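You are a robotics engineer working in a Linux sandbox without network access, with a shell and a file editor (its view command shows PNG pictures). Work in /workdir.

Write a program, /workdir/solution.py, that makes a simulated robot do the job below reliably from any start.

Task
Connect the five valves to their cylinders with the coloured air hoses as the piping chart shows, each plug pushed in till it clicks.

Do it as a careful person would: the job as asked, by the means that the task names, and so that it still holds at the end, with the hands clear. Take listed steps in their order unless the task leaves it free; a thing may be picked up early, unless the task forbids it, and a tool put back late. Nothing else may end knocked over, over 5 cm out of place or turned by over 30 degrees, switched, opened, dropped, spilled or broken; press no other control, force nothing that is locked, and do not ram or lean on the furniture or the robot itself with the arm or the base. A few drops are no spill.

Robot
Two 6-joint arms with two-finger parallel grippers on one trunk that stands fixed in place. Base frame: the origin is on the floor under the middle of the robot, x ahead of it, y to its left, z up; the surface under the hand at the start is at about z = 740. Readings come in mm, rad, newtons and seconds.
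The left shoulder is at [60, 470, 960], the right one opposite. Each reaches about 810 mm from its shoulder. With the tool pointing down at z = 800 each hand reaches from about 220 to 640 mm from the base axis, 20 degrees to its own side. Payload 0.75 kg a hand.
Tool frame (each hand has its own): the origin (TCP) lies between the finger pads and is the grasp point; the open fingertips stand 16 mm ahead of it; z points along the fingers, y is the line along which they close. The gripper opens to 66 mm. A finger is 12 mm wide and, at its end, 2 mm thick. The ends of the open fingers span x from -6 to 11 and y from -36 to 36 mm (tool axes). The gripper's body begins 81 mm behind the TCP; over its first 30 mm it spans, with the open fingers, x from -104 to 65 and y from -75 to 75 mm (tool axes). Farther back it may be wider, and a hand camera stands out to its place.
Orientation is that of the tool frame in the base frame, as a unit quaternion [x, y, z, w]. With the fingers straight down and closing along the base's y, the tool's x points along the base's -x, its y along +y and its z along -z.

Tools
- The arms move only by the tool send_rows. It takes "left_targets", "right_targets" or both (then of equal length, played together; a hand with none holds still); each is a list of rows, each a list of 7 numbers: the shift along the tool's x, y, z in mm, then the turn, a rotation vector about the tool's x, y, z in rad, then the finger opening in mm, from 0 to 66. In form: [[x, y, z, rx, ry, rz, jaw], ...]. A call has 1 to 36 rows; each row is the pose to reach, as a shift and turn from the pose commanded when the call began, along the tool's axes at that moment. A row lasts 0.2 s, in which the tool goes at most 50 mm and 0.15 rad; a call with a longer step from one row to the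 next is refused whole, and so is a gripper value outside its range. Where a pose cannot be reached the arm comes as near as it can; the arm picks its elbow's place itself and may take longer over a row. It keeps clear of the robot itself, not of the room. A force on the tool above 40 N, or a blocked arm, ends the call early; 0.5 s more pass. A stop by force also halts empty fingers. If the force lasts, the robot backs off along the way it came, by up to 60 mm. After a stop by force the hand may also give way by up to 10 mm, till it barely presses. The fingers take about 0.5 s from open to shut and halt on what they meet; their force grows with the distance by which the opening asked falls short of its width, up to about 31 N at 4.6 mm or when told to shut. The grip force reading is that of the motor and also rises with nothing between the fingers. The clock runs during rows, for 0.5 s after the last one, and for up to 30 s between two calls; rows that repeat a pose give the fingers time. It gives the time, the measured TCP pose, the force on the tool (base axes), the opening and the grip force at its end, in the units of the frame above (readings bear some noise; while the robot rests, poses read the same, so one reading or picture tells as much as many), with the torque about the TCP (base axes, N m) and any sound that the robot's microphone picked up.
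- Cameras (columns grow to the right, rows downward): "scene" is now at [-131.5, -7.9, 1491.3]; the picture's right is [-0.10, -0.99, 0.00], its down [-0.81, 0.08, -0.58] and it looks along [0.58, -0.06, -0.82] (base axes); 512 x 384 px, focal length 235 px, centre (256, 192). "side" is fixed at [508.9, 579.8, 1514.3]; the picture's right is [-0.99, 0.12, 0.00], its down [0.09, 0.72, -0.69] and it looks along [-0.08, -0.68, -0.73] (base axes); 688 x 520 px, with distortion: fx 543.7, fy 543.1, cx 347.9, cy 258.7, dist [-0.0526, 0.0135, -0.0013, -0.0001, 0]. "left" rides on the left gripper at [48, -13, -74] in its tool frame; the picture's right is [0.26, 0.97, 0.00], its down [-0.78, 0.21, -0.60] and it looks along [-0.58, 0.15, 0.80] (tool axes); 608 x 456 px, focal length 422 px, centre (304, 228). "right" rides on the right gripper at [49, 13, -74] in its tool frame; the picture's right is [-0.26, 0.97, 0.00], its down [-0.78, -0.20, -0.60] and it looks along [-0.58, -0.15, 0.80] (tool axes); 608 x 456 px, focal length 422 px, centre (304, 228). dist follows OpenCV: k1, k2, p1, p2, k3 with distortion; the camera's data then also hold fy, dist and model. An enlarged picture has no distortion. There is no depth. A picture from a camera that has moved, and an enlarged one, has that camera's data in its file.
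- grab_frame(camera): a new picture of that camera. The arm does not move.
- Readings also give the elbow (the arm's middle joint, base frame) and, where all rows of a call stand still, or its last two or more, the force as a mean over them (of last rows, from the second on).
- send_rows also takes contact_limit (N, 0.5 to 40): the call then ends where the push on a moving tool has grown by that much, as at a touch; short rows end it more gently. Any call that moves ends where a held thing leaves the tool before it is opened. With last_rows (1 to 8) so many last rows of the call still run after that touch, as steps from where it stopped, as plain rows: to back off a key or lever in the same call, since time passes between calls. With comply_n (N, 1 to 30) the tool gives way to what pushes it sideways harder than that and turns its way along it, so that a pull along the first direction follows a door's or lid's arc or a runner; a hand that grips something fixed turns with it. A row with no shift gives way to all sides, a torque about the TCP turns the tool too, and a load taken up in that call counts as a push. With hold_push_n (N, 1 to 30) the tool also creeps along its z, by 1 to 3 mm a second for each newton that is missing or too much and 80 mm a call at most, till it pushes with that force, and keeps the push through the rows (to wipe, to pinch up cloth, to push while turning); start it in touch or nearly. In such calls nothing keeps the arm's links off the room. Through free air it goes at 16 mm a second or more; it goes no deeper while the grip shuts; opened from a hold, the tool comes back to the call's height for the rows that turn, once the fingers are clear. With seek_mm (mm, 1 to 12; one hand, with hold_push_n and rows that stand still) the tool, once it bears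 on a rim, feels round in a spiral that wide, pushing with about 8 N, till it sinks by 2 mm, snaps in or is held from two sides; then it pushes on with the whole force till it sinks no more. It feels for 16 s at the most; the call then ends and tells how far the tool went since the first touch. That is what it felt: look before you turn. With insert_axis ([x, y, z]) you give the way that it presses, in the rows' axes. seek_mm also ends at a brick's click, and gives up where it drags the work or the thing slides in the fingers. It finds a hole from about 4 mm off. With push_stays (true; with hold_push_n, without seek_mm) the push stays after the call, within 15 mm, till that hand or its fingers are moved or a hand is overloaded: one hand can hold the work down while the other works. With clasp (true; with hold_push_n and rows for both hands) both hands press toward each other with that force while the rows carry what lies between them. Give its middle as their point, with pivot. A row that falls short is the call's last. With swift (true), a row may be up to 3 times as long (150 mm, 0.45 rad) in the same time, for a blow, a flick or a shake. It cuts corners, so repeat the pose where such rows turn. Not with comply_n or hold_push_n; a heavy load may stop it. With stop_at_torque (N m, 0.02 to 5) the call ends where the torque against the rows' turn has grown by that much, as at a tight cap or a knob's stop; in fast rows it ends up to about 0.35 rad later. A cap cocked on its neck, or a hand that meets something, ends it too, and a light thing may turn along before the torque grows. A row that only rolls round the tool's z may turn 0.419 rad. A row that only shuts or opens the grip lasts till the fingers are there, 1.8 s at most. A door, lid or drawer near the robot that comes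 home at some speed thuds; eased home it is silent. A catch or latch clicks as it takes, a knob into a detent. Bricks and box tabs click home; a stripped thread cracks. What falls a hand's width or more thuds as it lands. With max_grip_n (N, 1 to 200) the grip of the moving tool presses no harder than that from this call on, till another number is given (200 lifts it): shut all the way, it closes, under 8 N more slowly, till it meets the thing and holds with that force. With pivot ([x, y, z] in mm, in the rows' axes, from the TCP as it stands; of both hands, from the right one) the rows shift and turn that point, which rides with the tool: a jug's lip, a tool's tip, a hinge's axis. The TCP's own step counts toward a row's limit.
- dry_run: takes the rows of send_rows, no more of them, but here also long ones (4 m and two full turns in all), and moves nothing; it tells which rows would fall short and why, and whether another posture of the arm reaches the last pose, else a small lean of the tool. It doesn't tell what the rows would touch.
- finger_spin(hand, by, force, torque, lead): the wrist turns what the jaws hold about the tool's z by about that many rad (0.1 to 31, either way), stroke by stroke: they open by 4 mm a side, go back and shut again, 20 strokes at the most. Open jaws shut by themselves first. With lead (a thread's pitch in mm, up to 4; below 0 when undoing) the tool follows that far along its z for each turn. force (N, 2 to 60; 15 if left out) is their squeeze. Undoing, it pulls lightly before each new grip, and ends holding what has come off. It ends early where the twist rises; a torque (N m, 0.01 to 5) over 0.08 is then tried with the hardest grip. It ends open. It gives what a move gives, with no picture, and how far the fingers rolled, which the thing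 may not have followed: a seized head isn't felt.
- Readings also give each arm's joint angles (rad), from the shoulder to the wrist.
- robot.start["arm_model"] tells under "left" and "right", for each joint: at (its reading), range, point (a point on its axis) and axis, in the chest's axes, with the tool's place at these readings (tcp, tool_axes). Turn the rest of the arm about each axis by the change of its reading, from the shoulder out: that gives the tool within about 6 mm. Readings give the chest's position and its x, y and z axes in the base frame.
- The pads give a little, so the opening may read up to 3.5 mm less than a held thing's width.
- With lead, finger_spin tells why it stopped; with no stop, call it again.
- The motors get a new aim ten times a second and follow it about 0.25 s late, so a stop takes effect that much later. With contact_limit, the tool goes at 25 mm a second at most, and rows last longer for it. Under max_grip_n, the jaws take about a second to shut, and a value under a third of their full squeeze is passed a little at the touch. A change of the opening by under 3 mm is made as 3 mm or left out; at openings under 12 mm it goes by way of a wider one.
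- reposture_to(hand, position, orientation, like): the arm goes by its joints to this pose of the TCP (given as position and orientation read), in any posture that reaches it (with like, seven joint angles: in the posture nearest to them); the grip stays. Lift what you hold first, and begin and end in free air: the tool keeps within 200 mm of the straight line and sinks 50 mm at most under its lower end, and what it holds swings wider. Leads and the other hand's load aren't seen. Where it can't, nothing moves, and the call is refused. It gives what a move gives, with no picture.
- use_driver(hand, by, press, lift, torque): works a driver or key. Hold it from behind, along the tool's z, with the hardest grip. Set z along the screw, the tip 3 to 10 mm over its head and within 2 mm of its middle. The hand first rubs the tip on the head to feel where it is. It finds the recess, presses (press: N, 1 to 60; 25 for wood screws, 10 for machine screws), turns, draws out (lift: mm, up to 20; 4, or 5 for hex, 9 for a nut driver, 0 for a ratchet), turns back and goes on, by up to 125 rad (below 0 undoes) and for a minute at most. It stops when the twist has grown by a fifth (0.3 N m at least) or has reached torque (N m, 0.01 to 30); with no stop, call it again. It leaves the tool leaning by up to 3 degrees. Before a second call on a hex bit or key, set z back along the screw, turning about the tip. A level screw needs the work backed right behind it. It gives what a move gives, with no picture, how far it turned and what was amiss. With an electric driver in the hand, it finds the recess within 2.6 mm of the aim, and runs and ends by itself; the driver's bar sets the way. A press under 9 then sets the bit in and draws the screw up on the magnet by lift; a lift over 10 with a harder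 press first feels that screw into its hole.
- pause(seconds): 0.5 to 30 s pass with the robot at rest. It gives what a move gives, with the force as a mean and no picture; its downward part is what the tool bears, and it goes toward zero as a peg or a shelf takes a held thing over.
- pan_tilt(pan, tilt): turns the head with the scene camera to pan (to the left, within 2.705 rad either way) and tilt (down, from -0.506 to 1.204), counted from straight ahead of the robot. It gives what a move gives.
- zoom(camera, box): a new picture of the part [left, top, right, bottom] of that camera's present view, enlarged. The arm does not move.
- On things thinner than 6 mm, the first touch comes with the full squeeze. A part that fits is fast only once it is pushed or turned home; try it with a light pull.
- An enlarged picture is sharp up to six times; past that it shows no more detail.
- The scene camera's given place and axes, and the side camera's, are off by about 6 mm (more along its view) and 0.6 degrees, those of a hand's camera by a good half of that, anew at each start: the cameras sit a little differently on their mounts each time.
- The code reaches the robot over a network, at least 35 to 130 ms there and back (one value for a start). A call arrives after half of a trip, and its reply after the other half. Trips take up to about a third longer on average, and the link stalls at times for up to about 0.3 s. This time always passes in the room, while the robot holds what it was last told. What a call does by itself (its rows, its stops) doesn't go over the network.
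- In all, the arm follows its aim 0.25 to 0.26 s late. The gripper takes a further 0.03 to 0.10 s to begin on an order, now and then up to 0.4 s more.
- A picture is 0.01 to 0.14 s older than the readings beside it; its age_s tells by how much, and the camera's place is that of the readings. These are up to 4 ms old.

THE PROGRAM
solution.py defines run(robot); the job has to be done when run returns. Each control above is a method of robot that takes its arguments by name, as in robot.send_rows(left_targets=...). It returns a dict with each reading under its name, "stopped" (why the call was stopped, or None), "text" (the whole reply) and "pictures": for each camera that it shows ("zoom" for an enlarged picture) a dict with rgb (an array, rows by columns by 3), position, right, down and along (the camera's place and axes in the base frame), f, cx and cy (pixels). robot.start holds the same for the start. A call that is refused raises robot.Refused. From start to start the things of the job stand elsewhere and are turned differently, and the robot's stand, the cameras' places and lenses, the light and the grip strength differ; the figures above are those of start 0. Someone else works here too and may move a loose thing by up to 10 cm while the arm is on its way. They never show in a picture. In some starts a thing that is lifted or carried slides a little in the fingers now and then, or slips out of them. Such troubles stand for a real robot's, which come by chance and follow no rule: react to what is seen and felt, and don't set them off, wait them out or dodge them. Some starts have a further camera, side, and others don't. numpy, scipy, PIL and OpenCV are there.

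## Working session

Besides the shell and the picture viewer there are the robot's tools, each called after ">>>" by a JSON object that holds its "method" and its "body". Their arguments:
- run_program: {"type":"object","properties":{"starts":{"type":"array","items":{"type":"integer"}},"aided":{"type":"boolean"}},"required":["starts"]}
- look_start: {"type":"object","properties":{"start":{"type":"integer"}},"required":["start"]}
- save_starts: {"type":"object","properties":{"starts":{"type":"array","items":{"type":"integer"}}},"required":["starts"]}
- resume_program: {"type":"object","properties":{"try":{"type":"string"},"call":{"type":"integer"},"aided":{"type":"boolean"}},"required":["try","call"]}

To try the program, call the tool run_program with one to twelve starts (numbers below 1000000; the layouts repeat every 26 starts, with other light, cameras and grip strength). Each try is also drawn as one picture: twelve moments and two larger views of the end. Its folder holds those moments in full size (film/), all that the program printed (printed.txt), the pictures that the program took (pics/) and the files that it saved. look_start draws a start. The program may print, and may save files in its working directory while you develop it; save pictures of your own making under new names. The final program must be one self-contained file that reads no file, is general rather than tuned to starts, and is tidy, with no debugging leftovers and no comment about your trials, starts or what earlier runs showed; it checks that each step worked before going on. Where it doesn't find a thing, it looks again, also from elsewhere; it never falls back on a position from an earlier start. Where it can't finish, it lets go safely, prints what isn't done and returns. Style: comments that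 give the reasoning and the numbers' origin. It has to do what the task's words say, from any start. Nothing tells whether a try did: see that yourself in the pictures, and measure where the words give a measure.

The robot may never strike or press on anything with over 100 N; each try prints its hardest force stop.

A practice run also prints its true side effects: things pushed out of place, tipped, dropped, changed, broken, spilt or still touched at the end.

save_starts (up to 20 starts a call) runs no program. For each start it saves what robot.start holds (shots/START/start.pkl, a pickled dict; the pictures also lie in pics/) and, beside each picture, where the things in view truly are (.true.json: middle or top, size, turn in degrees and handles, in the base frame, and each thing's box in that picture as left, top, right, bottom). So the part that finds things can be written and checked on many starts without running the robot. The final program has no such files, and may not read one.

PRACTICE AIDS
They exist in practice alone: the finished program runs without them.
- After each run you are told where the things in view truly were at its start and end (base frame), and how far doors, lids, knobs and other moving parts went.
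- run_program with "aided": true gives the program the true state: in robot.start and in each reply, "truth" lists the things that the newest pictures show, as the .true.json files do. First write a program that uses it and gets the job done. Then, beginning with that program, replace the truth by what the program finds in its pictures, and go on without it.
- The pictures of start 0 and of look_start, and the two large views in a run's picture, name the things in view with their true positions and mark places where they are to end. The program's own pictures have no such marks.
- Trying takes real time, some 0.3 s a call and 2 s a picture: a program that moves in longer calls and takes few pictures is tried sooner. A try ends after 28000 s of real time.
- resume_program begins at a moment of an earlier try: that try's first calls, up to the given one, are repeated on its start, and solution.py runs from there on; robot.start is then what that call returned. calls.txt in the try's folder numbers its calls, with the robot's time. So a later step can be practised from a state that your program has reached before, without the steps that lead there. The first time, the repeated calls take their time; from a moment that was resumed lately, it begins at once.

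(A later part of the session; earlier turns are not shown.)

```bash
cd /workdir && sed -n 308,530p src/p7_job.py
```

```text
            if depth - before[0] < 1.2 and self.robot.clicks == clicks:
                if force >= most or (force >= patience and depth < 2):
                    return
                force += 3

    def thrust(self, hand, port, roll, lead, patience):
        """Pushes the plug home, or else draws it out again; gives the depth that it reached."""
        clicks = self.robot.clicks
        with contextlib.suppress(Setback):
            self.push(hand, port, roll, lead, patience)
        with contextlib.suppress(Setback):
            hand.relax()
        depth = self.tip(hand, port)[0]
        if self.robot.clicks == clicks:
            if depth > 4:
                self.wedged.add(port)
            for back in (4, 10):
                hand.step_to(shifted(hand.pose(), -back * X))
            self.wedged.discard(port)
        return depth

    def insert(self, hand, colour, port, roll):
        """Offers the held plug to the port until it clicks, aiming a little differently after each miss."""
        mouth, misses, clicks = PORT_Y[port] * Y, [], self.robot.clicks
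        offer = lambda *point: offering(hand.held, mouth + point, roll)
        if port in self.wedged:
            self.thrust(hand, port, roll, hand.aim - hand.q, MOST_PUSH)
            if self.robot.clicks > clicks:
                return None
        travel(hand, offer(-62, 0, 2), self.survey, hand.held, .6)
        sighting = self.align(hand, colour, port)
        if sighting is None:
            hand.step_to(offer(-70, 0, 20))
            sighting = self.align(hand, colour, port, wide=24)
        if sighting is None:
            raise Setback('the port does not show')
        for attempt in range(7):
            roll = self.check_hold(hand, colour, port)
            hand.step_to(offer(-45, 0, 0))
            if arrival := self.approach(hand, colour, port, next_try(misses)):
                lead, touch = arrival
                if self.thrust(hand, port, roll, lead, 5 + 6 * (attempt % 3 == 2)) < 5.5:
                    misses.append(touch)
                if self.robot.clicks > clicks:
                    return sighting
            hand.step_to(offer(-62, 0, 2))
            self.align(hand, colour, port, True)
        raise Setback('the plug does not go in')

    def check_hold(self, hand, colour, port):
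        """The roll for pushing the plug home as it is held now.

        A plug that shows badly, or sits at the very fingertips, is better taken anew than pushed.
        Black shows less against the fingers, and each earlier step for the port lowers the demand.
        """
        excuse = .03 * sum(step.port == port for step in self.history) + .13 * (colour == 'black')
        if hand.clarity < .56 - excuse or apply(hand.held, GRIP * X) @ (np.sin(LEAN), 0, np.cos(LEAN)) > 16.5:
            raise Setback('the plug sits badly in the fingers')
        way = port_roll(hand, hand.held, port)
        if way is None:
            raise Setback('the port is out of reach with this grip')
        return way[1]

    def plug_in(self, step):
        hand, colour, port, clicks = step.hand, step.colour, step.port, self.robot.clicks
        hand.clarity = 0
        self.feel(hand, hand.look(), colour, True)
        roll = self.check_hold(hand, colour, port)
        if step.far is not None:
            self.pay_out(step)
        try:
            sighting = self.insert(hand, colour, port, roll)
        finally:
            if self.robot.clicks > clicks:
                self.clicked.add(port)
                self.seated.add(port)
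                self.wedged.discard(port)
        self.leave_port(hand)
        if sighting:
            hand.learn(sighting)

    def press_home(self, step):
        """Pushes a latched plug up to the port's face again, harder each time. It is never pulled."""
        hand, place = step.hand, self.grasp(step)[:3, 3]
        hand.held = centred(inverse(hand.pose()) @ frame(p=place))
        most = min(FIRM_PUSH + 3 * len(self.earlier(step.colour, step.handle)), MOST_PUSH)
        self.push(hand, step.port, step.grip.roll, hand.aim - hand.q, most, most)
        hand.relax()
        self.leave_port(hand)

    @staticmethod
    def leave_port(hand):
        """Opens the fingers and draws them off the plug, back and up."""
        hand.held = None
        hand.set_jaw(OPENING - 3)
        T = hand.pose()
        hand.step_to(shifted(T, -14 * X + 14 * T[:3, :3] @ [-np.sin(LEAN), 0, -np.cos(LEAN)]))
        hand.step_to(shifted(T, -55 * X + 55 * Z))

    # ---- choosing what to do

    def ports(self, colour):
        return [port for port, c in enumerate(self.colours) if c == colour]

    def empty_ports(self, colour):
        return [port for port in self.ports(colour) if port not in self.seated]

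    def loose_ends(self, colour):
        """For each loose end of a hose: its plug (None if that does not show) and the hose's line from there."""
        line = self.survey.lines[colour]
        lines = [line, line[::-1]] if len(line) > 12 else []
        for port in self.seated.intersection(self.ports(colour)):
            lines = sorted(lines, key=lambda line: -np.linalg.norm(line[0] - PORT_Y[port] * Y))[:1]
        plugs = [None] * len(lines)
        for plug in self.survey.plugs[colour][::-1] if lines else []:
            for guess, truly in self.misjudged:
                if np.linalg.norm(apply(guess, 30 * X) - apply(plug, 30 * X)) < 5:
                    plug = truly
            plugs[np.argmin([np.linalg.norm(line[0] - plug[:3, 3]) for line in lines])] = plug
        return list(zip(plugs, lines))

    def crowding(self, colour, plug, margin=0.):
        """From 0 to 1 as other hoses come from just outside the open fingers to touching the sleeve.

        A connected hose may hang in the air, where the head camera misplaces it by some 8 mm.
        """
        room = min(self.survey.finger_room(plug, [c]) - 8 * (not self.empty_ports(c)) for c in COLOURS if c != colour)
        return np.clip((21 + margin - room) / (9 + margin), 0, 1)

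    def snags(self, colour, handle, place):
        """Whether the fingers, carrying a hose from its handle to a place, would drag a connected one along."""
        first, last = (apply(T, GRIP * X) for T in (handle, place))
        fixed = {self.colours[port] for port in self.seated} - {colour}
        above = {c for c in fixed if colour not in self.survey.over[c]}
        way = np.linspace(first, last, 12)
        way = way[np.linalg.norm(way - first, axis=1) > 20]
        return self.survey.near(last, fixed) < 26 or self.survey.near(way, above) < 20

    def low_ways(self, port):
        """The ways to a port with the hose trailing on the bench. Far from its shoulder an arm's weak waist yields."""
        rolls = [(port_roll(hand, PLAIN_HOLD, port), hand) for hand in self.hands]
        lever = lambda hand: abs(apply(hand.rack, PORT_Y[port] * Y)[1] - hand.arm.points[1, 1])
        return [(roll[0] + max(0, lever(hand) - 450) / 1.5, hand, None) for roll, hand in rolls if roll]

    def high_ways(self, colour, port, other):
        """The ways to a port that lay the hose out afresh, each with the best place for the other port's plug."""
        ways, second = [], Goal(colour, other, self.low_ways(other))
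        # A hand lays the hose to its own side. Were the other port not there too, the hose would have to cross itself.
        for cost, hand, _ in (way for way in self.low_ways(port) if way[1].sign * (port - other) > 0):
            places = []
            for awkward, x, out in FAR_PLACES:
                far = np.array([x, PORT_Y[port] + hand.sign * out, LYING])
                plug = lying(far - 15 * X, hand.sign * 80 * DEG)  # it slides a little as it lands
                onward, free = self.direct(second, plug, 8), self.survey.room(far)
                if onward and lowering(hand, PLAIN_HOLD, port, far, self.survey):
                    places.append((onward.cost + awkward + max(0, 85 - free) + 40 * self.crowding(colour, plug, 35), far))
            ways += [(cost + c / 2, hand, far) for c, far in sorted(places, key=lambda place: place[0])[:1]]
        return ways

    def direct(self, goal, plug, spare=0.):
        """The step that takes a plug straight to its port, or None."""
        steps, tried = [], [step.grip for step in self.earlier(goal.colour, plug)]
        for cost, hand, far in goal.ways:
            grip = best_grip(PLUGGING_GRIPS, hand, plug, self.survey, spare, tried)
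            if grip:
                if far is not None:  # from the other side a hose is not drawn out first, but torn up under any loops
                    cost += max(0, 100 - hand.sign * plug[1, 3]) * (.7 if self.survey.over[goal.colour] else .2)
                steps.append(Step(cost + grip[0], goal.colour, goal.port, hand, grip[1], plug, far=far))
        return cheapest(steps)

    def laying(self, goal, handle, options, bare=False):
        """The step that lays a handle where it leaves a plug easy to grip for its port, or None.

        The options are (cost, place for the handle, where the plug then lies).
        """
        colour, port, ways = goal
        tried = [step.grip for step in self.earlier(colour, handle)]
        grips = [(cost + 30 * tried.count(grip), hand, grip)
                 for hand in self.hands for grip in (HOSE_GRIPS if bare else MOVING_GRIPS)
                 if (cost := grip.cost(hand, handle, self.survey)) is not None]
        grips = sorted(grips, key=lambda choice: choice[0])[:8]
        options = [(cost + 100 * self.crowding(colour, plug, 12) + 600 * self.snags(colour, handle, place), place, plug)
                   for cost, place, plug in options if grips and place[0, 3] < -60
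                   and abs(heading(plug)) < 115 * DEG and self.survey.room(plug[:3, 3], place[:3, 3]) > 60]
        easiest = min(way[0] for way in ways)
        for cost, place, plug in sorted(options, key=lambda option: option[0])[:120]:
            then = self.direct(goal, plug, 8)
            if then and then.cost < easiest + 40:
                for grip_cost, hand, grip in grips:
                    if grip.cost(hand, place, self.survey) is not None:
                        return Step(then.cost + 40 + cost / 2 + grip_cost, colour, port, hand, grip, handle, bare, place)
        return None

    def moving(self, goal, handle, ahead=0.):
        """The step that moves a plug by itself, or by a place on its hose that has the plug so many mm ahead."""
        # From a seated plug the hose runs straight for some 85 mm before it bends.
        anchors = [(-90, PORT_Y[port], LYING) for port in self.ports(goal.colour) if port in self.seated]
        reach, end = .88 * (HOSE_LENGTH - 85 - ahead), apply(handle, ahead * X)
        least_way = min(35 + 20 * sum(step.port == goal.port for step in self.history), 100)
        line = self.survey.lines[goal.colour]
        tail = min(line[:13], line[:-14:-1], key=lambda piece: piece[0] @ handle[:3, 0])
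        options, turns = [], range(-25, 26, 25) if ahead else range(-150, 151, 25)
        for x, dy, turn in itertools.product(range(-115, -221, -26), range(-240, 241, 40), turns):
            place = plug = lying((x, handle[1, 3] + dy), heading(handle) + turn * DEG)
            shift = place[:3, 3] - handle[:3, 3]
            onward = shift @ handle[:3, 0]
            if ahead:  # what is ahead of the fingers is pushed, or else trails after them
                way = unit(end + max(0, onward) * handle[:3, 0] - place[:3, 3])
                plug = lying(place[:3, 3] + ahead * way, bearing(way))
            if (np.linalg.norm(shift) > least_way
                    and all(.45 * reach < np.linalg.norm(place[:3, 3] - anchor) < reach for anchor in anchors)):
                # Turning is dear, since the hose springs most of the way back; and pushed, it buckles.
                pushed = max(0, -onward)
                cost = np.linalg.norm(shift) / 4 + abs(turn) + pushed / 4 + max(0, pushed - 80)
                if pushed and not anchors:  # or else its other end slides on, and must stay on the bench
                    cost += 400 * (self.survey.room(tail[0] + pushed * unit(tail[0] - tail[-1])) < 25)
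                options.append((cost, place, plug))
        return self.laying(goal, handle, options, ahead > 0)

    def sliding(self, goal, handle, line):
        """The step that slides a loose hose lengthwise by one plug, to free the other one at the start of `line`."""
        options = []
        for drawn in (-80, -55, 45, 70, 100, 140):
```

```bash
cd /workdir && cat src/p3_models.py
```

```text
# ---------------------------------------------------------------- the things of the job
# All places are in the rack's frame: its origin is the mouth of valve C's port, X goes into the
# ports, Y to the left and Z up. Sizes (mm) are the parts' own, measured in close-up pictures.

PORTS = ('LANE 1', 'LANE 2', 'VALVE A', 'VALVE B', 'VALVE C', 'VALVE D', 'VALVE E', 'LANE 3', 'LANE 4', 'LIFT')
VALVES = range(2, 7)
PORT_Y = np.array([235., 165, 84, 42, 0, -42, -84, -165, -230, -295])
BENCH = -39.3
BLOCK_X, BLOCK_HALF, BLOCK_FOOT = 4.85, 22.7, -31.85  # the block that bears a cylinder's port
CIRCLE = np.array([[0, np.cos(a), np.sin(a)] for a in np.arange(24) * np.pi / 12])


def rack_edges(eye):
    """Brass rings, labels, blocks and the base plate's edge, as seen from a point."""
    edges, around = Edges(), np.cross(X, CIRCLE)

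    def label(x, y, half, low, high, *rest):
        for k, z in ((-1, low), (1, high)):
            edges.line((x, y + k * half, low + 1), (x, y + k * half, high - 1), -k * Y, *rest)
            edges.line((x, y - half + 1, z), (x, y + half - 1, z), -k * Z, *rest)

    for port, y in enumerate(PORT_Y):
        facing = CIRCLE @ unit(eye - y * Y)
        # The brass ring's front rim, its rear rim (often lost in a glint), the grey lip and the bore.
        for x, radius, where, side, weights, accuracy in (
                (0, 8.87, facing < 0, -1, BRASS, .25), (2.64, 9.38, facing > .1, -1, BRASS, .35),
                (0, 4.32, facing < 2, 1, BRASS, .12), (0, 3.25, facing < 2, 1, BRIGHT, .15)):
            edges.add((x, y, 0) + radius * CIRCLE[where], around[where], side * CIRCLE[where], weights, accuracy, .12)
        if port in VALVES:
            label(7.97, y, 12.07, 22.88, 47.02, PAPER, .15, .1)
            continue
        shorter = 25 * (PORTS[port] == 'LIFT')
        label(BLOCK_X, y, 21.5, 112.7 - shorter, 131.1 - shorter, BRIGHT, .25, .2)
        for k in (-1, 1):
            if k * (eye[1] - y) < BLOCK_HALF - 2:
                corner = np.array([BLOCK_X, y + k * BLOCK_HALF, 0])
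                edges.line(corner + (BLOCK_FOOT + 2) * Z, corner + 16 * Z, k * Y, BRIGHT, .4, .1, pitch=4)
        edges.line((BLOCK_X, y - 20, BLOCK_FOOT), (BLOCK_X, y + 20, BLOCK_FOOT), -Z, BRIGHT, .4, .15, pitch=4)
    edges.line((4.17, -335, -39.65), (4.17, 270, -39.65), -Z, GREENISH, .4, .06, pitch=4)
    return edges.table()


# A finger's corners in the tool's axes, y counted outward from its pad: the tip's three corners,
# then the far ends of the edge that leads, of the back edge and of the ridge that faces the camera.
FINGER = np.array([[8.56, -.1, 15.03], [8.11, 1.4, 15.9], [-.32, -.3, 14.1],
                   [-16.62, 4.05, -25.93], [16.68, 18.02, -24.11], [20, 5.4, -39]])


def finger_corners(gap, side):
    return (FINGER + gap / 2 * Y) * [1, side, 1]


def finger_edges(gap):
    edges = Edges()
    for side in (-1, 1):
        heel, back, toe, leading, trailing, _ = finger_corners(gap, side)
        edges.line(heel, toe, Z, BRIGHT, .2, .25, pitch=1)
        edges.line(toe, leading, -X, BRIGHT, .2, .25, pitch=2)
        edges.line(back, trailing, X + side / 2 * Y, BRIGHT, .2, .25, pitch=2)
    return edges.table()


def finger_hull(gap, side):
    """The finger with its edges drawn on to beyond the picture's border."""
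    corners = finger_corners(gap, side)
    tips, ends = corners[[2, 1, 0]], corners[3:]
    return np.vstack([corners, ends + (ends - tips) * [[.9], [.9], [.3]], [[-30, side * 70, -45]]])


# A plug's frame has x toward the tip and its origin in the middle of its 45 mm. From the hose on it has
# a cone, the coloured sleeve by which it is gripped, a steel hexagon and the nipple.
REAR, SHOULDER, GRIP, HEX_REAR, HEX_FRONT, TIP = -22.5, -18.4, -8., 2.2, 9.2, 22.5
REAR_RADIUS, SLEEVE, HEX_RADIUS, NIPPLE = 5., 7.35, 8.5, 3.
LYING = BENCH + 8  # height of a lying plug's axis
HOSE_LENGTH, HOSE_RADIUS = 453., 3.  # the length is that between the plugs' middles
# Colour weights that rise from bench, steel or finger to the sleeve.
COLOURS = {'red': (1, -.6, -.4), 'blue': (-.5, -.5, 1), 'yellow': (.6, .4, -1), 'green': (-1.2, 1.5, -.3),
           'black': (0, -.7, -.3)}
PLUG_HULL = np.vstack([HEX_RADIUS * CIRCLE + x * X for x in (REAR, HEX_FRONT)])


def seat(port):
    """The frame of a plug that is home: its hexagon meets the port."""
    return frame(p=(-HEX_FRONT, PORT_Y[port], 0))


def plug_edges(eye, colour):
    """Outline of the sleeve, the hexagon and, where it shows, the nipple, as seen from a point."""
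    edges, tint, around = Edges(), COLOURS[colour], np.cross(X, CIRCLE)
    aside = np.hypot(eye[1], eye[2]) + 1e-6
    toward = eye * (0, 1, 1) / aside

    def flanks(first, narrow, last, wide, *rest):
        graze = (wide + (wide - narrow) * (eye[0] - last) / (last - first)) / aside
        for k in (-1, 1) if abs(graze) < .9 else ():
            out = graze * toward + k * np.sqrt(1 - graze ** 2) * np.cross(X, toward)
            edges.line(first * X + narrow * out, last * X + wide * out, -out, *rest, pitch=1.3)

    flanks(SHOULDER + 1, SLEEVE, HEX_REAR - 2, SLEEVE, tint, .1, .08)
    flanks(REAR, REAR_RADIUS, SHOULDER, SLEEVE, tint, .15, .08)
    # The cone's wide rim is the outline where the cone faces the eye, else its narrow one.
    wall = CIRCLE @ eye - SLEEVE
    cone = wall - (SLEEVE - REAR_RADIUS) / (SHOULDER - REAR) * (eye[0] - SHOULDER)
    rim = (wall < 0) & (cone > 0)
    edges.add(SHOULDER * X + SLEEVE * CIRCLE[rim], around[rim], -CIRCLE[rim], tint, .1, .08)
    rim = (cone * (REAR - eye[0]) < 0) & (abs(CIRCLE @ toward) < .7)
    edges.add(REAR * X + REAR_RADIUS * CIRCLE[rim], around[rim], X, tint, .3, .08)
    rim = CIRCLE @ toward > .3 if eye[0] < REAR - aside else []
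    edges.add(REAR * X + REAR_RADIUS * CIRCLE[rim], around[rim], X, ANY, .15, .06)
    corners = HEX_RADIUS * CIRCLE[::4]
    faces = CIRCLE[2::4] @ eye - SLEEVE > .1 * np.linalg.norm(eye)
    for i in range(6):
        a, b = corners[i], corners[(i + 1) % 6]
        if faces[i]:
            edges.line(a + HEX_REAR * X, b + HEX_REAR * X, -X, tint, .15, .08, pitch=1.3)
            edges.line(a + HEX_FRONT * X, b + HEX_FRONT * X, -X, ANY, .1, .06, pitch=1.3)
        if faces[i] or faces[i - 1]:
            edges.line(a + HEX_REAR * X, a + HEX_FRONT * X, np.cross(X, a) - a, ANY, .1, .06, pitch=1.6)
    bare = HEX_FRONT + 1 + max(0, (HEX_FRONT - eye[0]) / aside) * 9
    if bare < TIP - 3:
        flanks(bare, NIPPLE, TIP - 1, NIPPLE, ANY, .2, .1)
    return edges.table()


def likeness(rgb, bench, gloss=0):
    """How much each pixel looks like each hose, 0 to 1, by colour ratios that the bench's green calibrates.

    A highlight on black is as bright as the bench; it counts as dark if it is narrower than `gloss` pixels.
    """
    r, g, b = np.moveaxis(np.log((rgb + 10) / (np.float32(bench) + 10)), -1, 0)
    u, v = g - r, g - b
    if gloss:
        g = cv2.morphologyEx(g, cv2.MORPH_OPEN, cv2.getStructuringElement(cv2.MORPH_ELLIPSE, (int(gloss) | 1,) * 2))
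    # In (u, v) the bench is at 0, 0; grey -0.26, -0.14; red -1.2, -0.1; blue 0, -0.7;
    # yellow -0.4, 1; green 0.55, 0.3. Black is a grey half as bright as the bench.
    above = lambda value, low, high: np.clip((value - low) / (high - low), 0, 1)
    return {'red': above(u, -.5, -.8) * above(v, .45, .25),
            'blue': above(v, -.28, -.42) * above(u, -.3, -.15),
            'yellow': above(v, .4, .6) * above(abs(u + .4), .35, .22),
            'green': above(u, .15, .3) * above(v, -.05, .05),
            'black': above(g, -.25, -.45) * above(u, -.06, -.14) * above(u, -.5, -.4) * above(abs(v + .12), .22, .15)}


def find_plugs(view, T, like, places, yaws):
    """Lying plugs of one colour as (score, frame), best first, tried with the sleeve at each place and heading.

    The colour counts for a plug on the sleeve and the hose's stub, and against it beside and ahead;
    a clear plug scores 1.4, the same plug taken back to front about 1.
    """
    uv = view.pixels(apply(T, places))
    places = places[(view.margin(uv) > 6) & (sample(like, uv) > .5)][:4000] if len(places) else places
    if not len(places):
        return []
    axis = np.c_[np.cos(yaws), np.sin(yaws), 0 * yaws]
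    ray = places - inverse(T)[:3, 3]
    side = np.cross(axis, (ray / np.linalg.norm(ray, axis=1, keepdims=True))[:, None])
    sine = np.linalg.norm(side, axis=-1, keepdims=True)
    # Seen aslant, the sleeve's round ends cover this much more of its axis.
    side, overhang = side / sine, SLEEVE * np.sqrt(1 - np.minimum(sine, 1) ** 2) / sine

    def mean(alongs, acrosses):
        total = 0
        for along, across in itertools.product(alongs, acrosses):
            uv = view.pixels(apply(T, places[:, None] + along * axis + across * side))
            total = total + np.where(sample(view.hidden, uv) > 0, .5, sample(like, uv))
        return total / len(alongs) / len(acrosses)

    score = (mean((-8, -3, 3, 8), (-5, 0, 5)) - .6 * mean((-8, 0, 8), (-10, 10))
             - .5 * mean((13 + overhang, 17 + overhang), (-4, 0, 4)) - .4 * mean((-17 - overhang,), (-7, 7))
             + .4 * mean((-17 - overhang, -23 - overhang), (0,)))
    plugs = []
    while score.max() > .5 and len(plugs) < 4:
        i, k = np.unravel_index(score.argmax(), score.shape)
        near = np.linalg.norm(places - places[i], axis=1) < 22
        rows, columns = np.nonzero((score > score[i, k] - .04) & near[:, None] & (axis @ axis[k] > .8))
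        way = unit(axis[columns].mean(0))
        plugs.append((score[i, k], frame(spin(Z, np.arctan2(way[1], way[0])), places[rows].mean(0) - GRIP * way)))
        score[near] = 0
    return plugs


def fit_plug(view, colour, T, prior, search=True):
    """Fits a plug near T (plug to camera), after a search through all that the prior allows."""
    pose = lambda x: T @ nudge([*x[:3], 0, *x[4:]]) @ frame(spin(X, x[3]))
    fit = lambda x, reaches: Fit([view], lambda eye: plug_edges(eye, colour), pose, prior, reaches, x)
    if not search:
        return fit(None, [4, 3, 2, 2])
    doubt, firmness = np.sqrt(np.diag(prior)), np.linalg.inv(prior)
    ray, per_pixel = T[:3, :3].T @ unit(T[:3, 3]), T[2, 3] / view.f
    matcher = Matcher(view, int(3 * doubt[:3].max() / per_pixel * .7))
    moves = matcher.shifts @ T[:2, :3] * per_pixel

    def tries(deviation, step):
        """Steps of a size that shifts the outline by 3 pixels when it is 100 mm from the camera."""
        step *= T[2, 3] / 100
        return np.arange(-round(2 * deviation / step), round(2 * deviation / step) + 1) * step

    starts = []
    for roll in np.arange(-30, 30, 10) * DEG:
        edges, found = plug_edges(inverse(pose([0, 0, 0, roll, 0, 0]))[:3, 3], colour), []
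        for depth, pitch, yaw in itertools.product(tries(np.sqrt(ray @ prior[:3, :3] @ ray), 4),
                                                   tries(doubt[4], 3 * DEG), tries(doubt[5], 4 * DEG)):
            x = np.r_[depth * ray, roll, pitch, yaw]
            places = x[:3] + moves
            odd = ((places @ firmness[:3, :3]) * places).sum(-1) + x[3:] @ firmness[3:, 3:] @ x[3:]
            scores = matcher.scores(edges, pose(x)) - .004 * odd
            found.append((scores.max(), *places.reshape(-1, 3)[scores.argmax()], *x[3:]))
        starts.append(max(found))
    fits = [(score, fit(x, [3, 2, 2])) for score, *x in sorted(starts)[-3:]]
    return max(fits, key=lambda f: f[0] + f[1].share / 2)[1]


def hose_edges(eye, colour):
    """Outline of a short piece of hose along X, as seen from a point."""
    edges, toward = Edges(), unit(eye * (0, 1, 1))
    for k in (-1, 1):
        out = HOSE_RADIUS / (eye @ toward) * toward + k * np.cross(X, toward)
        edges.line(HOSE_RADIUS * out - 14 * X, HOSE_RADIUS * out + 14 * X, -out, COLOURS[colour], .15, .08, pitch=1)
    return edges.table()


def find_hose(view, colour, T):
    """The frame on the axis of a bare hose that passes near the frame T (to camera), or None.

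    The camera looks along the hose, so its heading and its place across are sought first.
    How wide it shows there tells its height to some 4 mm, for it may arch far above the bench.
    """
    ground = view.pixels(apply(T, np.mgrid[-42:43:3, -45:46:3, -3:-2].reshape(3, -1).T))
    ground = ground[(view.margin(ground) > 1) & (sample(view.hidden, ground) == 0)]
    if len(ground) < 50:
        return None
    like = likeness(view.rgb, np.median(sample(view.rgb, ground), 0))[colour]
    like = np.where(view.hidden > 0, np.float32(.4), like)
    stretch = np.mgrid[-18:19:3, -2:3:2, 0:1].reshape(3, -1).T
    tries = [frame(spin(Z, yaw), across * Y) for yaw in np.arange(-30, 31, 3) * DEG for across in range(-24, 25)]
    scores = np.array([sample(like, view.pixels(apply(T @ F, stretch))).mean() - abs(F[1, 3]) / 400 for F in tries])
    if scores.max() < .55:
        return None
    F = np.mean([F for F, score in zip(tries, scores) if score > scores.max() - .04], 0)
    T = T @ frame(spin(Z, heading(F)), F[:3, 3])
    _, aside, above = inverse(T)[:3, 3]
    pose = lambda x: T @ nudge([0, x[0] + x[1] * aside / above, x[1], 0, 0, x[2]])
    fit = Fit([view], lambda eye: hose_edges(eye, colour), pose, np.diag([2, 15, 5 * DEG]) ** 2, [5, 4, 3, 2, 2])
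    return fit.pose if fit.share > .4 else T


def box(xs, ys, zs):
    return np.array([xs, ys, zs], float).T


# What the rack fills, as boxes of lowest and highest corner.
RACK_BOXES = np.array([box((4, 80), (-335, 275), (-40, -31)), box((4, 80), (-108, 108), (-31, 60))]
                      + [box(xs, (y - half, y + half), (-31, top - 25 * (name == 'LIFT')))
                         for port, (name, y) in enumerate(zip(PORTS, PORT_Y)) if port not in VALVES
                         for xs, half, top in (((4, 52), 23, 135), ((18, 38), 10, 165))])
```

```bash
cd /workdir && cat src/p4_scene.py
```

```text
# ---------------------------------------------------------------- the head camera

def top_view(views, to_camera, xs, ys, z):
    """The pictures laid on a level plane, rows along X and columns along Y, and which one shows each place."""
    grid = np.stack(np.meshgrid(xs, ys, [z], indexing='ij'), -1)[:, :, 0]
    points = apply(to_camera, grid)
    pixels = [view.pixels(points) for view in views]
    margins = np.array([view.margin(uv) for view, uv in zip(views, pixels)])
    source = np.where(margins.max(0) > 1, margins.argmax(0), -1)
    image = np.zeros(grid.shape, np.float32)
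    for i, (view, uv) in enumerate(zip(views, pixels)):
        image[source == i] = sample(view.rgb, uv)[source == i]
    return image, source


def locate_rack(views, bench_z):
    """The rack's pose in the base frame and the head camera's in the rack's, or None."""
    camera, height = views[0].pose, bench_z - BENCH
    xs, ys = np.arange(330., 760), np.arange(-650., 600)
    image, _ = top_view(views, inverse(camera), xs, ys, height)
    r, g, b = cv2.split(np.log(image + 10))
    brass = np.clip(np.minimum(r, g) - b - .2, 0, .4)
    # A ring is brass with none above, below or beside it, which a yellow hose cannot mimic.
    spot = cv2.blur(brass, (15, 15))
    around = [np.roll(spot, k, axis) for axis in (0, 1) for k in (-20, 20)]
    spot = np.clip(spot - np.max(around, 0), 0, .12)
    guesses = []
    for yaw in np.arange(-20, 20.1, 1) * DEG:
        votes = sum(np.roll(spot, np.round([y * np.sin(yaw), -y * np.cos(yaw)]).astype(int), (0, 1)) for y in PORT_Y)
        i, j = np.unravel_index(votes.argmax(), votes.shape)
        guesses.append((votes.max(), yaw, xs[i], ys[j]))
    _, yaw, x, y = max(guesses)
    rough = frame(spin(Z, yaw), (x, y, height))
    # The rack stands level on the bench; the camera is off by some 6 mm and 0.6 degrees.
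    place = lambda e: rough @ nudge([e[6], e[7], 0, 0, 0, e[8]])
    prior = np.diag(np.array([6, 6, 10, .6 * DEG, .6 * DEG, .6 * DEG, 30, 30, 5 * DEG]) ** 2)
    fit = Fit(views, rack_edges, lambda e: nudge(e[:6]) @ inverse(camera) @ place(e), prior, [6, 4, 3, 2, 2])
    return (place(fit.x), inverse(fit.pose)) if fit.share > .6 else None


def zoom_tiles(robot, whole, corners):
    """Enlarged pictures, side by side and overlapping, that cover some points of the base frame."""
    uv = whole.pixels(apply(inverse(whole.pose), corners))
    low, high = np.maximum(uv.min(0), 0), np.minimum(uv.max(0), whole.size)
    height = high[1] - low[1]
    width = min(height * 4 / 3, high[0] - low[0])
    count = int(np.ceil((high[0] - low[0] - 20) / (width - 20)))
    boxes = [[left, low[1], left + width, high[1]] for left in np.linspace(low[0], high[0] - width, count)]
    return [zoom(robot, 'scene', b) for b in boxes]


def grab(robot, camera):
    return View(robot.grab_frame(camera=camera)['pictures'][camera])


def zoom(robot, camera, edges):
    return View(robot.zoom(camera=camera, box=[int(round(e)) for e in edges])['pictures']['zoom'])


def sheets(view, column):
    """Boxes round the upper part of the sheets of warm white paper in a picture, those near a column first."""
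    r, g, b = cv2.split(np.log(view.rgb + 10))
    bright = np.minimum(g, b) > np.percentile(g, 95) - .45
    warmth = r - b - np.percentile((r - b)[bright], 25)
    found = []
    for rank, mask in enumerate([bright & (warmth > level) for level in (.07, .11, .04)]
                                + [g > np.percentile(g, 95) - .15]):
        mask = cv2.morphologyEx(np.uint8(mask), cv2.MORPH_OPEN, np.ones((2, 2)))
        for outline in cv2.findContours(mask, cv2.RETR_EXTERNAL, cv2.CHAIN_APPROX_SIMPLE)[0]:
            x, y, w, h = cv2.boundingRect(outline)
            if 60 < min(w, h) and max(w, h) < 220:
                edges = np.clip([x - 5, y - 3, x + w + 5, y + (w + 10) * .75 - 3], 0, np.tile(view.size, 2))
                found.append((abs(x + w / 2 - column) > w, rank, tuple(edges)))
    return [edges for _, _, edges in sorted(found)]


# The shares of red, green and blue that each of the chart's inks takes from the paper.
INKS = {'red': (.2, .75, .72), 'blue': (.77, .6, .15), 'yellow': (.08, .22, .8), 'green': (.8, .4, .62),
        'black': (.82, .8, .78)}


def read_chart(view):
    """The hose colour for each port, or None.

    The chart draws the ten parts as a row of boxes in the order in which they stand on the rack,
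    and each hose as a line of its colour that hangs from two boxes. A cut just under the boxes
    therefore meets ten thin strokes; all cuts that do so vote.
    """
    paper = cv2.blur(cv2.dilate(view.rgb, np.ones((41, 41))), (41, 41))
    ink = 1 - view.rgb / (paper + 1)
    inks = np.array([unit(share) for share in INKS.values()])
    columns, votes = np.arange(view.size[0]), collections.Counter()
    for slope, row in itertools.product(np.arange(-.2, .21, .02), range(0, view.size[1], 3)):
        cut = ink[np.clip(row + slope * (columns - columns.mean()), 0, view.size[1] - 1).astype(int), columns]
        flips = np.flatnonzero(np.diff(np.r_[0, cut.max(1) > .45, 0])).reshape(-1, 2)
        strokes = [cut[a:b].mean(0) for a, b in flips if 1 < b - a < 13 and cut[a:b].max() > .55]
        if len(strokes) == len(PORTS):
            colours = tuple(list(INKS)[(inks @ stroke).argmax()] for stroke in strokes)
            if len({colours[port] for port in VALVES}) == 5 and all(colours.count(c) == 2 for c in INKS):
                votes[colours] += 1
    colours, count = max(votes.items(), key=lambda vote: vote[1], default=(None, 0))
    return colours if count >= max(3, .7 * votes.total()) else None


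def distances(points, others):
    """Each point's distance from the nearest of some others."""
    return cdist(points, others).min(1, initial=1000)


GLOSS = 10.  # a highlight on a sleeve is narrower than this (mm)


class Survey:
    """What lies on the bench now, from the head camera's pictures; `camera` is its pose in the rack's frame."""

    XS, YS = np.arange(-400., 60, 2), np.arange(-600., 560, 2)

    def __init__(self, views, camera):
        self.views, self.T = views, inverse(camera)
        self.image, source = top_view(views, self.T, self.XS, self.YS, LYING)
        self.grid = np.stack(np.meshgrid(self.XS, self.YS, [LYING], indexing='ij'), -1)[:, :, 0]
        self.bench = np.median(self.image[(source >= 0) & (abs(self.grid[..., 0] + 120) < 100)
                                          & (abs(self.grid[..., 1]) < 350)], 0)
        self.map_bench(source >= 0)
        self.lines = {colour: self.trace(colour) for colour in COLOURS}
        self.plugs = {colour: self.find(colour) for colour in COLOURS}
        self.over = {colour: self.covers(colour) for colour in COLOURS}

    def map_bench(self, seen):
        """Tells open bench, with whatever thin things lie on it, from bulky things and the void round it."""
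        r, g, b = cv2.split(np.log((self.image + 10) / (self.bench + 10)))
        green = seen & (abs(g - r) < .14) & (abs(g - b) < .14)
        likes = likeness(self.image, self.bench, GLOSS / 2)
        # Hoses and plugs are under 25 mm thick, and side by side they are still not one colour.
        disc = cv2.getStructuringElement(cv2.MORPH_ELLIPSE, (13, 13))
        thick = lambda mask: cv2.morphologyEx(np.uint8(mask), cv2.MORPH_OPEN, disc) > 0
        self.hoses = {c: (like > .5) & ~thick(like > .5) for c, like in likes.items()}
        bulky = thick(~green & ~np.any(list(self.hoses.values()), 0))
        self.open = ~bulky & (self.grid[..., 0] < 0)
        for c in COLOURS:
            self.hoses[c] &= (cv2.erode(np.uint8(~bulky), np.ones((3, 3))) > 0) & (self.grid[..., 0] < -2)
        rack = (self.grid[..., 0] > -14) & (self.grid[..., 1] > -400) & (self.grid[..., 1] < 340)
        void = np.minimum.accumulate(bulky)  # all that is before the bench's front edge
        # Each place's distance from things that stand on the bench, and from these or the bench's edges.
        self.things, self.foreign = (cv2.distanceTransform(np.uint8(~bulky | rack | spared), cv2.DIST_L2, 3) * 2
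                                     for spared in (void, False))
        self.right_end = self.YS[(green & self.open).sum(0) > 10].min()

    def value(self, image, points):
        """A map's values at points of the rack's frame."""
        uv = np.stack([points[..., 1] - self.YS[0], points[..., 0] - self.XS[0]], -1) / 2 + .5
        return sample(np.float32(image), uv)

    def room(self, *points):
        """How near the nearest of some places on the bench is to its edges or to a foreign thing."""
        return self.value(self.foreign, np.array(points)).min()

    def trace(self, colour):
        """The middle line of what shows of a hose, as points 5 mm apart; it may pass under other hoses."""
        grown = lambda colours, size: cv2.dilate(np.uint8(sum(self.hoses[c] for c in colours)), np.ones((size, size))) > 0
        own = self.hoses[colour] & (self.foreign > 12)
        if colour == 'black':  # the shaded side of any hose looks black, and so does the shadow by a bulky thing
            own &= ~grown(set(COLOURS) - {colour}, 5) & (self.things > 26)
        _, labels, stats, _ = cv2.connectedComponentsWithStats(np.uint8(own))
        ways = grown(COLOURS, 5)
        points, areas = self.grid[ways], (stats[labels, cv2.CC_STAT_AREA] * own)[ways]
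        if not (areas > 40).any():
            return np.zeros((0, 3))
        # The start is the largest piece of the hose; a lone shadow by a foreign thing is not taken for it.
        tree, own, groups = KDTree(points), areas > 8, cv2.connectedComponents(np.uint8(ways))[1][ways]
        sure = own & (self.foreign[ways] > 30)
        end = (areas * (1 + 100 * sure * (groups == np.bincount(groups, sure).argmax()))).argmax()
        graph = tree.sparse_distance_matrix(tree, 3, output_type='coo_matrix').multiply(np.where(own, 1, 12)).tocsr()
        # The place farthest along the hose from any of its points is an end, and from there the other end.
        for _ in range(2):
            cost, before = dijkstra(graph, indices=end, return_predecessors=True)
            gains = np.linalg.norm(points - points[np.maximum(before, 0)], axis=1) * np.where(own, 1, -.4)
            gone = np.zeros(len(points))
            for i in np.argsort(cost)[1:np.isfinite(cost).sum()]:
                gone[i] = gone[before[i]] + gains[i]
            end = gone.argmax()
        path = [end]
        while before[path[-1]] >= 0:
            path.append(before[path[-1]])
        line = np.array([np.average(points[near], 0, own[near] + .01) for near in tree.query_ball_point(points[path], 9)])
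        along = np.r_[0, np.linalg.norm(np.diff(line, axis=0), axis=1).cumsum()]
        return np.array([np.interp(np.arange(0, along[-1] + 1, 5), along, values) for values in line.T]).T

    def gaps(self, colour):
        """The places where a hose's colour is missing from its line, for each other hose that passes there."""
        line, others = self.lines[colour], [c for c in COLOURS if c != colour]
        line = np.linspace(line[:-1], line[1:], 3, endpoint=False).reshape(-1, 3)
        line = line[self.value(self.hoses[colour], line) < .3] if len(line) else line
        ranks = [distances(line, self.lines[c]) + 7 * (c == 'black') for c in others]  # black is traced least surely
        return {c: line[(distances(line, self.lines[c]) < 6) & (np.argmin(ranks, 0) == i)] for i, c in enumerate(others)}

    def covers(self, colour):
        """The hoses that lie on top of this one and so break its line.

        Black cannot be told from a shadow; it counts as under those that cross or touch it unbroken.
        """
        if colour != 'black':
            return {c for c, gaps in self.gaps(colour).items() if len(gaps)}
        return {c for c, line in self.lines.items() if c != colour and (
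            (distances(line, self.lines[colour]) < 6) & (distances(line, self.gaps(c)[colour]) > 25)).any()}

    def find(self, colour):
        """The loose plugs of a colour, best first; one that shows less clearly counts only at an end of its hose."""
        core = (cv2.blur(np.float32(self.hoses[colour]), (5, 5)) > .7) & (self.things > 12) & (self.grid[..., 0] < -18)
        plugs = []
        # With its highlight filled in, a black sleeve may merge with its hexagon; so it is tried both ways.
        for view, gloss in itertools.product(self.views, {0, GLOSS * (colour == 'black')}):
            like = likeness(view.rgb, self.bench, gloss * view.f / self.T[2, 3])[colour]
            for score, plug in find_plugs(view, self.T, like, self.grid[core], np.arange(0, 360, 6) * DEG):
                margin = view.margin(view.pixels(apply(self.T @ plug, [[-40, 0, 0], [25, 0, 0]]))).min()
                plugs.append((score + min(margin, 0) / 50, plug))
        kept, line = [], self.lines[colour]
        for score, plug in sorted(plugs, key=lambda found: -found[0]):
            sleeve = apply(plug, GRIP * X)
            ends = [end for end in (line, line[::-1]) if len(line) > 12 and np.linalg.norm(end[0] - sleeve) < 28]
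            if ends and (ends[0][0] - ends[0][10]) @ plug[:3, 0] < 0:  # a plug points away from its hose
                plug = plug @ frame(spin(Z, np.pi), 2 * GRIP * X)
            if score > (1 if ends else 1.25) and all(np.linalg.norm(sleeve - apply(k, GRIP * X)) > 22 for k in kept):
                kept.append(plug)
        return kept

    def best_view(self, points):
        """The picture that has some points (camera frame) farthest from its border."""
        return max(self.views, key=lambda view: view.margin(view.pixels(points)).min())

    def shows_plug(self, port, colour):
        """Whether a port holds a sleeve of the colour. Black is told by the brass that it hides under the bore."""
        alongs, height = ((HEX_FRONT,), -6.5) if colour == 'black' else (range(-20, -3, 2), 0)
        points = apply(self.T @ seat(port), list(itertools.product(alongs, (-3, 0, 3), (height,))))
        view = self.best_view(points)
        rgb = sample(view.rgb, view.pixels(points))
        r, g, b = np.log(rgb.mean(0) + 10)
        return min(r, g) - b < .1 if colour == 'black' else likeness(rgb, self.bench)[colour].mean() > .25

    def plug_depth(self, port, colour):
        """How much deeper than home (mm) the plug in a port seems to sit."""
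        T = self.T @ seat(port)
        return fit_plug(self.best_view(T[None, :3, 3]), colour, T, spread([2.5, .4, .3], [40, .5, .5])).x[0]

    def clearance(self, points):
        """The least distance of points from the foreign things on the bench and from the bench's right end.

        Such things are taken to be up to 70 mm high and to fill all that they cover in the picture.
        """
        low = points[points[:, 2] < BENCH + 70]
        eye = inverse(self.T)[:3, 3]
        shadows = eye + (low - eye) * ((LYING - eye[2]) / (low[:, 2:] - eye[2]))
        return min(self.value(self.things, shadows).min() if len(low) else 99, points[:, 1].min() - self.right_end)

    def near(self, points, colours):
        """How near these hoses come to a point, or to any of several."""
        return min((distances(np.atleast_2d(points), self.lines[c]).min(initial=1000) for c in colours), default=1000)

    def finger_room(self, plug, colours):
        """How near (mm) the middle lines of these hoses come to where the fingers grip a plug.

        Another plug counts as two hoses side by side, and the fingers are narrow along the plug.
        """
        flanks = np.mgrid[-18:19:6, -5:6:10, 0:1].reshape(3, -1).T
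        others = [self.lines[c] for c in colours] + [apply(p, flanks) for c in colours for p in self.plugs[c]]
        others = apply(inverse(plug), np.vstack(others + [1000 * Z])) - GRIP * X
        others[:, 0] = np.maximum(abs(others[:, 0]) - 5, 0) * 2
        return np.linalg.norm(others, axis=1).min()
```

```bash
cd /workdir && cat src/p6_plan.py
```

```text
# ---------------------------------------------------------------- keeping clear, and choosing grips

# Leant this far, the housing on the gripper's back stays in front of the cylinders' heads,
# and the camera looks at the port from just above the plug.
LEAN = 40 * DEG
OVERHEAD = BENCH + 100  # the fingertips then clear the hoses, which arch up to 50 mm from their ports
OPENING = 27.  # leaves 5 mm beside the sleeve, and passes between seated plugs


def skin(xs, ys, zs, pitch=14):
    """Points over a box."""
    axes = [np.linspace(a, b, int(abs(b - a) / pitch) + 2) for a, b in (xs, ys, zs)]
    grid = np.stack(np.meshgrid(*axes, indexing='ij'), -1)
    inner = np.zeros(grid.shape[:3], bool)
    inner[1:-1, 1:-1, 1:-1] = True
    return grid[~inner]


# The gripper in the tool's axes: rail, motor and wrist, housing, camera; and one finger, y from its pad.
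BODY = np.vstack([skin((-28, 28), (-75, 75), (-81, -108)), skin((-32, 32), (-38, 38), (-108, -270), 22),
                  skin((-105, -28), (-22, 22), (-97, -138)), skin((38, 65), (-25, 25), (-72, -98))])
DIGIT = np.vstack([FINGER[:3] + (FINGER[[5, 4, 3]] - FINGER[:3]) * share for share in np.arange(0, 1.1, .25)]
                  + [skin((-24, 28), (0, 36), (-45, -81), 18)])


def gripper_points(gap):
    finger = DIGIT + gap / 2 * Y
    return np.vstack([finger, finger * (1, -1, 1), BODY])


def rack_clearance(points):
    outside = np.maximum(np.maximum(RACK_BOXES[:, 0] - points[:, None], points[:, None] - RACK_BOXES[:, 1]), 0)
    return np.sqrt((outside ** 2).sum(-1).min())


def clearance(hand, T, gap, survey):
    """The gripper's least distance from the rack, from foreign things and from the robot's own base plate."""
    points = apply(T, gripper_points(gap))
    base = apply(hand.rack, points)
    plate = np.maximum(base[:, 0] - 178, base[:, 2] - 843).min()  # the robot lets it come no nearer than this
    near = points[points[:, 0] > -40]
    return min(rack_clearance(near) if len(near) else 40, survey.clearance(points), plate)


def elbow_clearance(hand, q, survey):
    """The elbow's distance from the wall at the bench's right end; the arm is some 100 mm thick there."""
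    return apply(inverse(hand.rack), hand.arm.chain(q)[1][2])[1] - survey.right_end - 50


def lying(place, yaw):
    """The frame of a plug that lies flat on the bench."""
    return frame(spin(Z, yaw), (place[0], place[1], LYING))


def level(plug):
    """A plug's frame without its roll."""
    return frame(spin(Z, heading(plug)) @ spin(Y, -np.arcsin(np.clip(plug[2, 0], -1, 1))), plug[:3, 3])


class Grip:
    """A way to hold a plug by its sleeve: the tool's lean and roll, facing the tip or (backward) the hose."""

    def __init__(self, lean, roll, backward=False):
        self.lean, self.roll, self.backward = lean, roll, backward
        # The pads reach past the sleeve's axis until the lower fingertip is at the bench.
        down = np.array([np.sin(lean), 0, np.cos(lean)])
        past = (8 - 7 * abs(np.sin(roll))) / np.cos(roll)
        tip, along = np.array([4.1, 0, 14.5]), np.array([.1, 0, 1])  # the pad's middle line
        touch = tip + along * ((FINGER[:3] @ down).max() - past - tip @ down) / (along @ down)
        R = tool_turn(np.pi * backward, lean, roll)
        self.tool = frame(R, GRIP * X - R @ touch)  # in the plug's frame

    def poses(self, plug):
        """Where the tool looks from afar, where it looks from just above, and where it grips."""
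        T = level(plug) @ self.tool
        back = -spin(Z, heading(plug) + np.pi * self.backward)[:, 0] * (.3 + self.lean)
        return shifted(T, 62 * back + 55 * Z), shifted(T, 11 * back + 22 * Z), T

    def cost(self, hand, plug, survey, spare=0.):
        """How awkward this grip is here, or None if it cannot be had; `spare` asks for more room."""
        poses, facing = self.poses(plug), wrap(heading(plug) + np.pi * self.backward)
        q = hand.angles(poses[2])
        room = min(hand.arm.room(q), hand.room(poses[0]))
        # The twist follows the waist and the heading. Past its end the wrist would have to unwind and kink the hose.
        if room < .04 + spare / 100 or abs(facing) > 140 * DEG or abs(twist(q) - q[0] - hand.sign * facing) > np.pi:
            return None
        clear = min(clearance(hand, T, OPENING, survey) for T in poses[::-2])
        if clear < 5 + spare:
            return None
        return abs(self.roll) / DEG + 5 * self.backward + 200 * max(0, .15 - room) + 2 * max(0, 14 - clear)


PLUGGING_GRIPS = [Grip(LEAN, roll * DEG) for roll in (0, -12, 12, -24, 24)]
MOVING_GRIPS = [Grip(lean * DEG, roll * DEG, backward) for roll in (0, -18, 18, -36, 36)
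                for backward in (False, True) for lean in (20, 40, 0)]
# A bare hose is only 6 mm high, so both fingertips have to come down flat on the bench.
HOSE_GRIPS = [Grip(lean * DEG, 0, backward) for lean in (0, 15) for backward in (False, True)]


def best_grip(grips, hand, plug, survey, spare=0., tried=()):
    """(cost, grip), or None. Grips that were tried in vain give way to others."""
    best = None
    for grip in grips:
        cost = grip.cost(hand, plug, survey, spare)
        if cost is not None:
            best = min(best or (np.inf, None), (cost + 30 * tried.count(grip), grip), key=lambda choice: choice[0])
            if best[0] < 6:
                break
    return best


def unrolled(held):
    """A held plug's frame (in the tool's) rolled so that its y lies along the tool's."""
    z = unit(np.cross(held[:3, 0], Y))
    return frame(np.c_[held[:3, 0], np.cross(z, held[:3, 0]), z], held[:3, 3])


def centred(held):
    """A held plug's frame as the pads leave it: midway between them, and parallel to them."""
    axis = unit(held[:3, 0] * (1, 0, 1))
    return frame(np.c_[axis, Y, np.cross(axis, Y)], held[:3, 3] * (1, 0, 1))


def offering(held, tip, roll):
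    """The tool's pose that holds the plug along X with its tip at a point."""
    return frame(spin(X, roll), np.asarray(tip) - TIP * X) @ inverse(unrolled(held))


def port_roll(hand, held, port):
    """(cost, roll): the least roll about the port's axis at which the arm can push a held plug home."""
    best = None
    for roll in np.array([0, -6, 6, -12, 12, -18, 18, -24, 24, -32, 32]) * DEG:
        first, home = (offering(held, (x, PORT_Y[port], 0), roll) for x in (-55, 14))
        start, end = hand.angles(first), hand.angles(home)
        room, clear = min(map(hand.arm.room, (start, end))), rack_clearance(apply(home, BODY))
        if room > .04 and clear > 2 and abs(end - start).max() < np.pi and (hand.held is None or not unwinds(hand.q, start)):
            cost = abs(roll) / DEG + 300 * max(0, .16 - room) + 3 * max(0, 10 - clear)
            best = min(best or (cost, roll), (cost, roll))
    return best


def route(hand, waypoints):
    """Joint angles along straight lines through poses, bending the line where it is hard to follow."""
    angles, start, end = [], hand.pose(), hand.angles(waypoints[-1])
    if hand.arm.room(end) < -.02:
        return None
    for goal in waypoints:
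        way = numbers(inverse(start) @ goal)
        count = int(max(np.linalg.norm(way[:3]) / 75, np.linalg.norm(way[3:]) / .35)) + 1
        line = [hand.angles(between(start, goal, (i + 1) / count)) for i in range(count)]
        angles += [q for q in line[:-1] if hand.arm.room(q) > .08] + line[-1:]
        start = goal
    # A wrist joint that would pass its end and come back stays on this side of it.
    return [q for q in angles if (abs(q - hand.q) + abs(q - end) - abs(end - hand.q)).max() < np.pi]


def route_clearance(hand, angles, survey, gap, loaded):
    """The least clearance on the way, leaving out the first 15 mm, where the tool is known to be free.

    Away from its ends only a quarter of the height over the bench counts, since hoses arch up from it.
    """
    least, last, ends = 99., hand.q, np.array([hand.pose(q)[:3, 3] for q in (hand.q, angles[-1])])
    for q in angles:
        count = int(abs(q - last).max() / .07) + 1
        for i in range(count):
            now = last + (q - last) * (i + 1) / count
            T = hand.pose(now)
            if np.linalg.norm(T[:3, 3] - ends[0]) > 15:
                points = apply(T, np.vstack([gripper_points(gap)[::3], loaded]))
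                height, away = points[:, 2].min() - BENCH, distances(T[None, :2, 3], ends[:, :2])[0] > 50
                least = min(least, clearance(hand, T, gap, survey), height / 4 if away else height - 10,
                            rack_clearance(points[-len(loaded):]), elbow_clearance(hand, now, survey))
        last = q
    return least


def travel(hand, goal, survey, held=None, pace=1., high=False):
    """Goes to a pose over the top of all hoses, and higher or farther from the rack if told to or if need be."""
    start = hand.pose()
    loaded = np.zeros((1, 3)) if held is None else apply(held, [[TIP, 0, 0], [0, 0, 0]])
    gap = max(hand.gap, hand.jaw)
    wanted = min(14., clearance(hand, goal, gap, survey) - 3, clearance(hand, start, gap, survey))
    best = None
    low, lofty = ((0, 0), (0, -100), (50, -100), (50, -160)), ((130, -120), (130, -200), (220, -150))
    for rise, back in low * (not high) + lofty * (held is None):  # the lofty ones would tear a plug from the fingers
        raised = [frame(T[:3, :3], (min(T[0, 3], back), T[1, 3], max(T[2, 3], OVERHEAD + rise))) for T in (start, goal)]
        stops = [T for T, end in zip(raised, (start, goal)) if abs(T - end).max() > 8 and hand.room(T) > 0]
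        angles = route(hand, stops + [goal])
        if angles is None or held is not None and unwinds(hand.q, *angles):
            break
        clear = route_clearance(hand, angles, survey, gap, loaded)
        if best is None or clear > best[0] + 1:
            best = clear, angles
        if clear >= wanted:
            break
    if best is None or best[0] < min(3., wanted):
        raise Setback('no clear way')
    hand.follow(best[1], pace)
    if np.linalg.norm(hand.pose()[:3, 3] - goal[:3, 3]) > 25:  # a free arm arrives within 10 mm
        raise Setback('something holds the hand back')


# ---------------------------------------------------------------- carrying a loose hose
# A stage is a place for the held plug: x, y, height over the bench, heading and dip in degrees.
# A hose is stiff. It leaves the plug straight, and its other end hangs some 120 mm behind and 390 mm lower.

HANG = 490.  # from this height the other end clears all that lies on the bench
# Where a hose can end that makes a quarter turn from its port: how awkward it is, x, and how far to the side.
FAR_PLACES = ((0, -150, 340), (8, -125, 345), (12, -150, 300), (20, -175, 335), (25, -130, 270))
PLAIN_HOLD = inverse(PLUGGING_GRIPS[0].tool)


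def carrying(held, stage):
    x, y, height, yaw, dip = stage
    return frame(spin(Z, yaw * DEG) @ spin(Y, dip * DEG), (x, y, BENCH + height)) @ inverse(unrolled(held))


def can_carry(hand, held, stage, survey):
    q = hand.angles(carrying(held, stage))
    return hand.arm.room(q) > .1 and elbow_clearance(hand, q, survey) > 14


def lowering(hand, held, port, far, survey):
    """The stages that set a hanging hose's other end down at `far` and lay it from there toward a port, or None.

    The plug points along the bench until the hose lies, for the bench is shallower than a hose is long.
    """
    s, y, stages = hand.sign, PORT_Y[port], []
    for stage in ((far[0] + 17, far[1] - s * 120, HANG, -s * 82, 0), (far[0] + 17, far[1] - s * 120, 415, -s * 82, 0),
                  (far[0] * .7, far[1] - s * 330, 268, -s * 67, 10),
                  (-80, y + s * max(s * (far[1] - y) - 370, -60), 156, -s * 32, 10)):
        # An arm at full stretch stays a little to its own side, and lower for that.
        nearby = (stage + k * np.array([0, s * 15, -8, 0, 0]) for k in range(1 if stage[2] > 400 else 5))
        stages.append(next((near for near in nearby if can_carry(hand, held, near, survey)), None))
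    return None if any(stage is None for stage in stages) else stages


def hoisting(hand, held, plug, top, survey):
    """The stages that draw a hose up along its own line, which shifts no other, and turn it in the air to `top`."""
    s, (x, y, _) = hand.sign, apply(plug, 200 * X)
    drawn = np.array([np.clip(x, -185, -100), s * min(s * y, 460), 150, heading(plug) / DEG, 0])
    above = np.r_[drawn[:2], HANG, drawn[3:]]
    up = next((stage for stage in np.linspace(above, top, 26) if can_carry(hand, held, stage, survey)), top)
    stages = [drawn, up] if can_carry(hand, held, drawn, survey) else [up]
    if s * up[3] > 0:  # the hose swings round behind the plug, so it turns near the rack
        halfway = up + (top - up) * up[3] / (up[3] - top[3])
        stages.append(np.r_[-90, halfway[1:]])
    return stages + [top]


def quarter_turn(handle, port, side, along):
    """Places through which a hand swings a hose from its port round to one side, holding it `along` mm out.

    It first draws the hose in and up, which brings an end that hangs over the bench's edge above the bench.
    """
    radius = min(125, (along - 50) / (np.pi / 2))
    last = np.array([-50 - radius, side * (along - 50 - radius * (np.pi / 2 - 1)), 0])
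    mouth = np.array([0, PORT_Y[port], LYING])
    turn = wrap(side * 102 * DEG - heading(handle))
    place = lambda point, share: frame(spin(Z, heading(handle) + share * turn), mouth + point)
    first, up = handle[:3, 3] - mouth, .65 * along * Z
    return [place(.65 * first + up, 0), place(.33 * (first + last) + up, .6), place(.7 * last + up, 1),
            place(.9 * last + .4 * up, 1), place(last, 1)]
```

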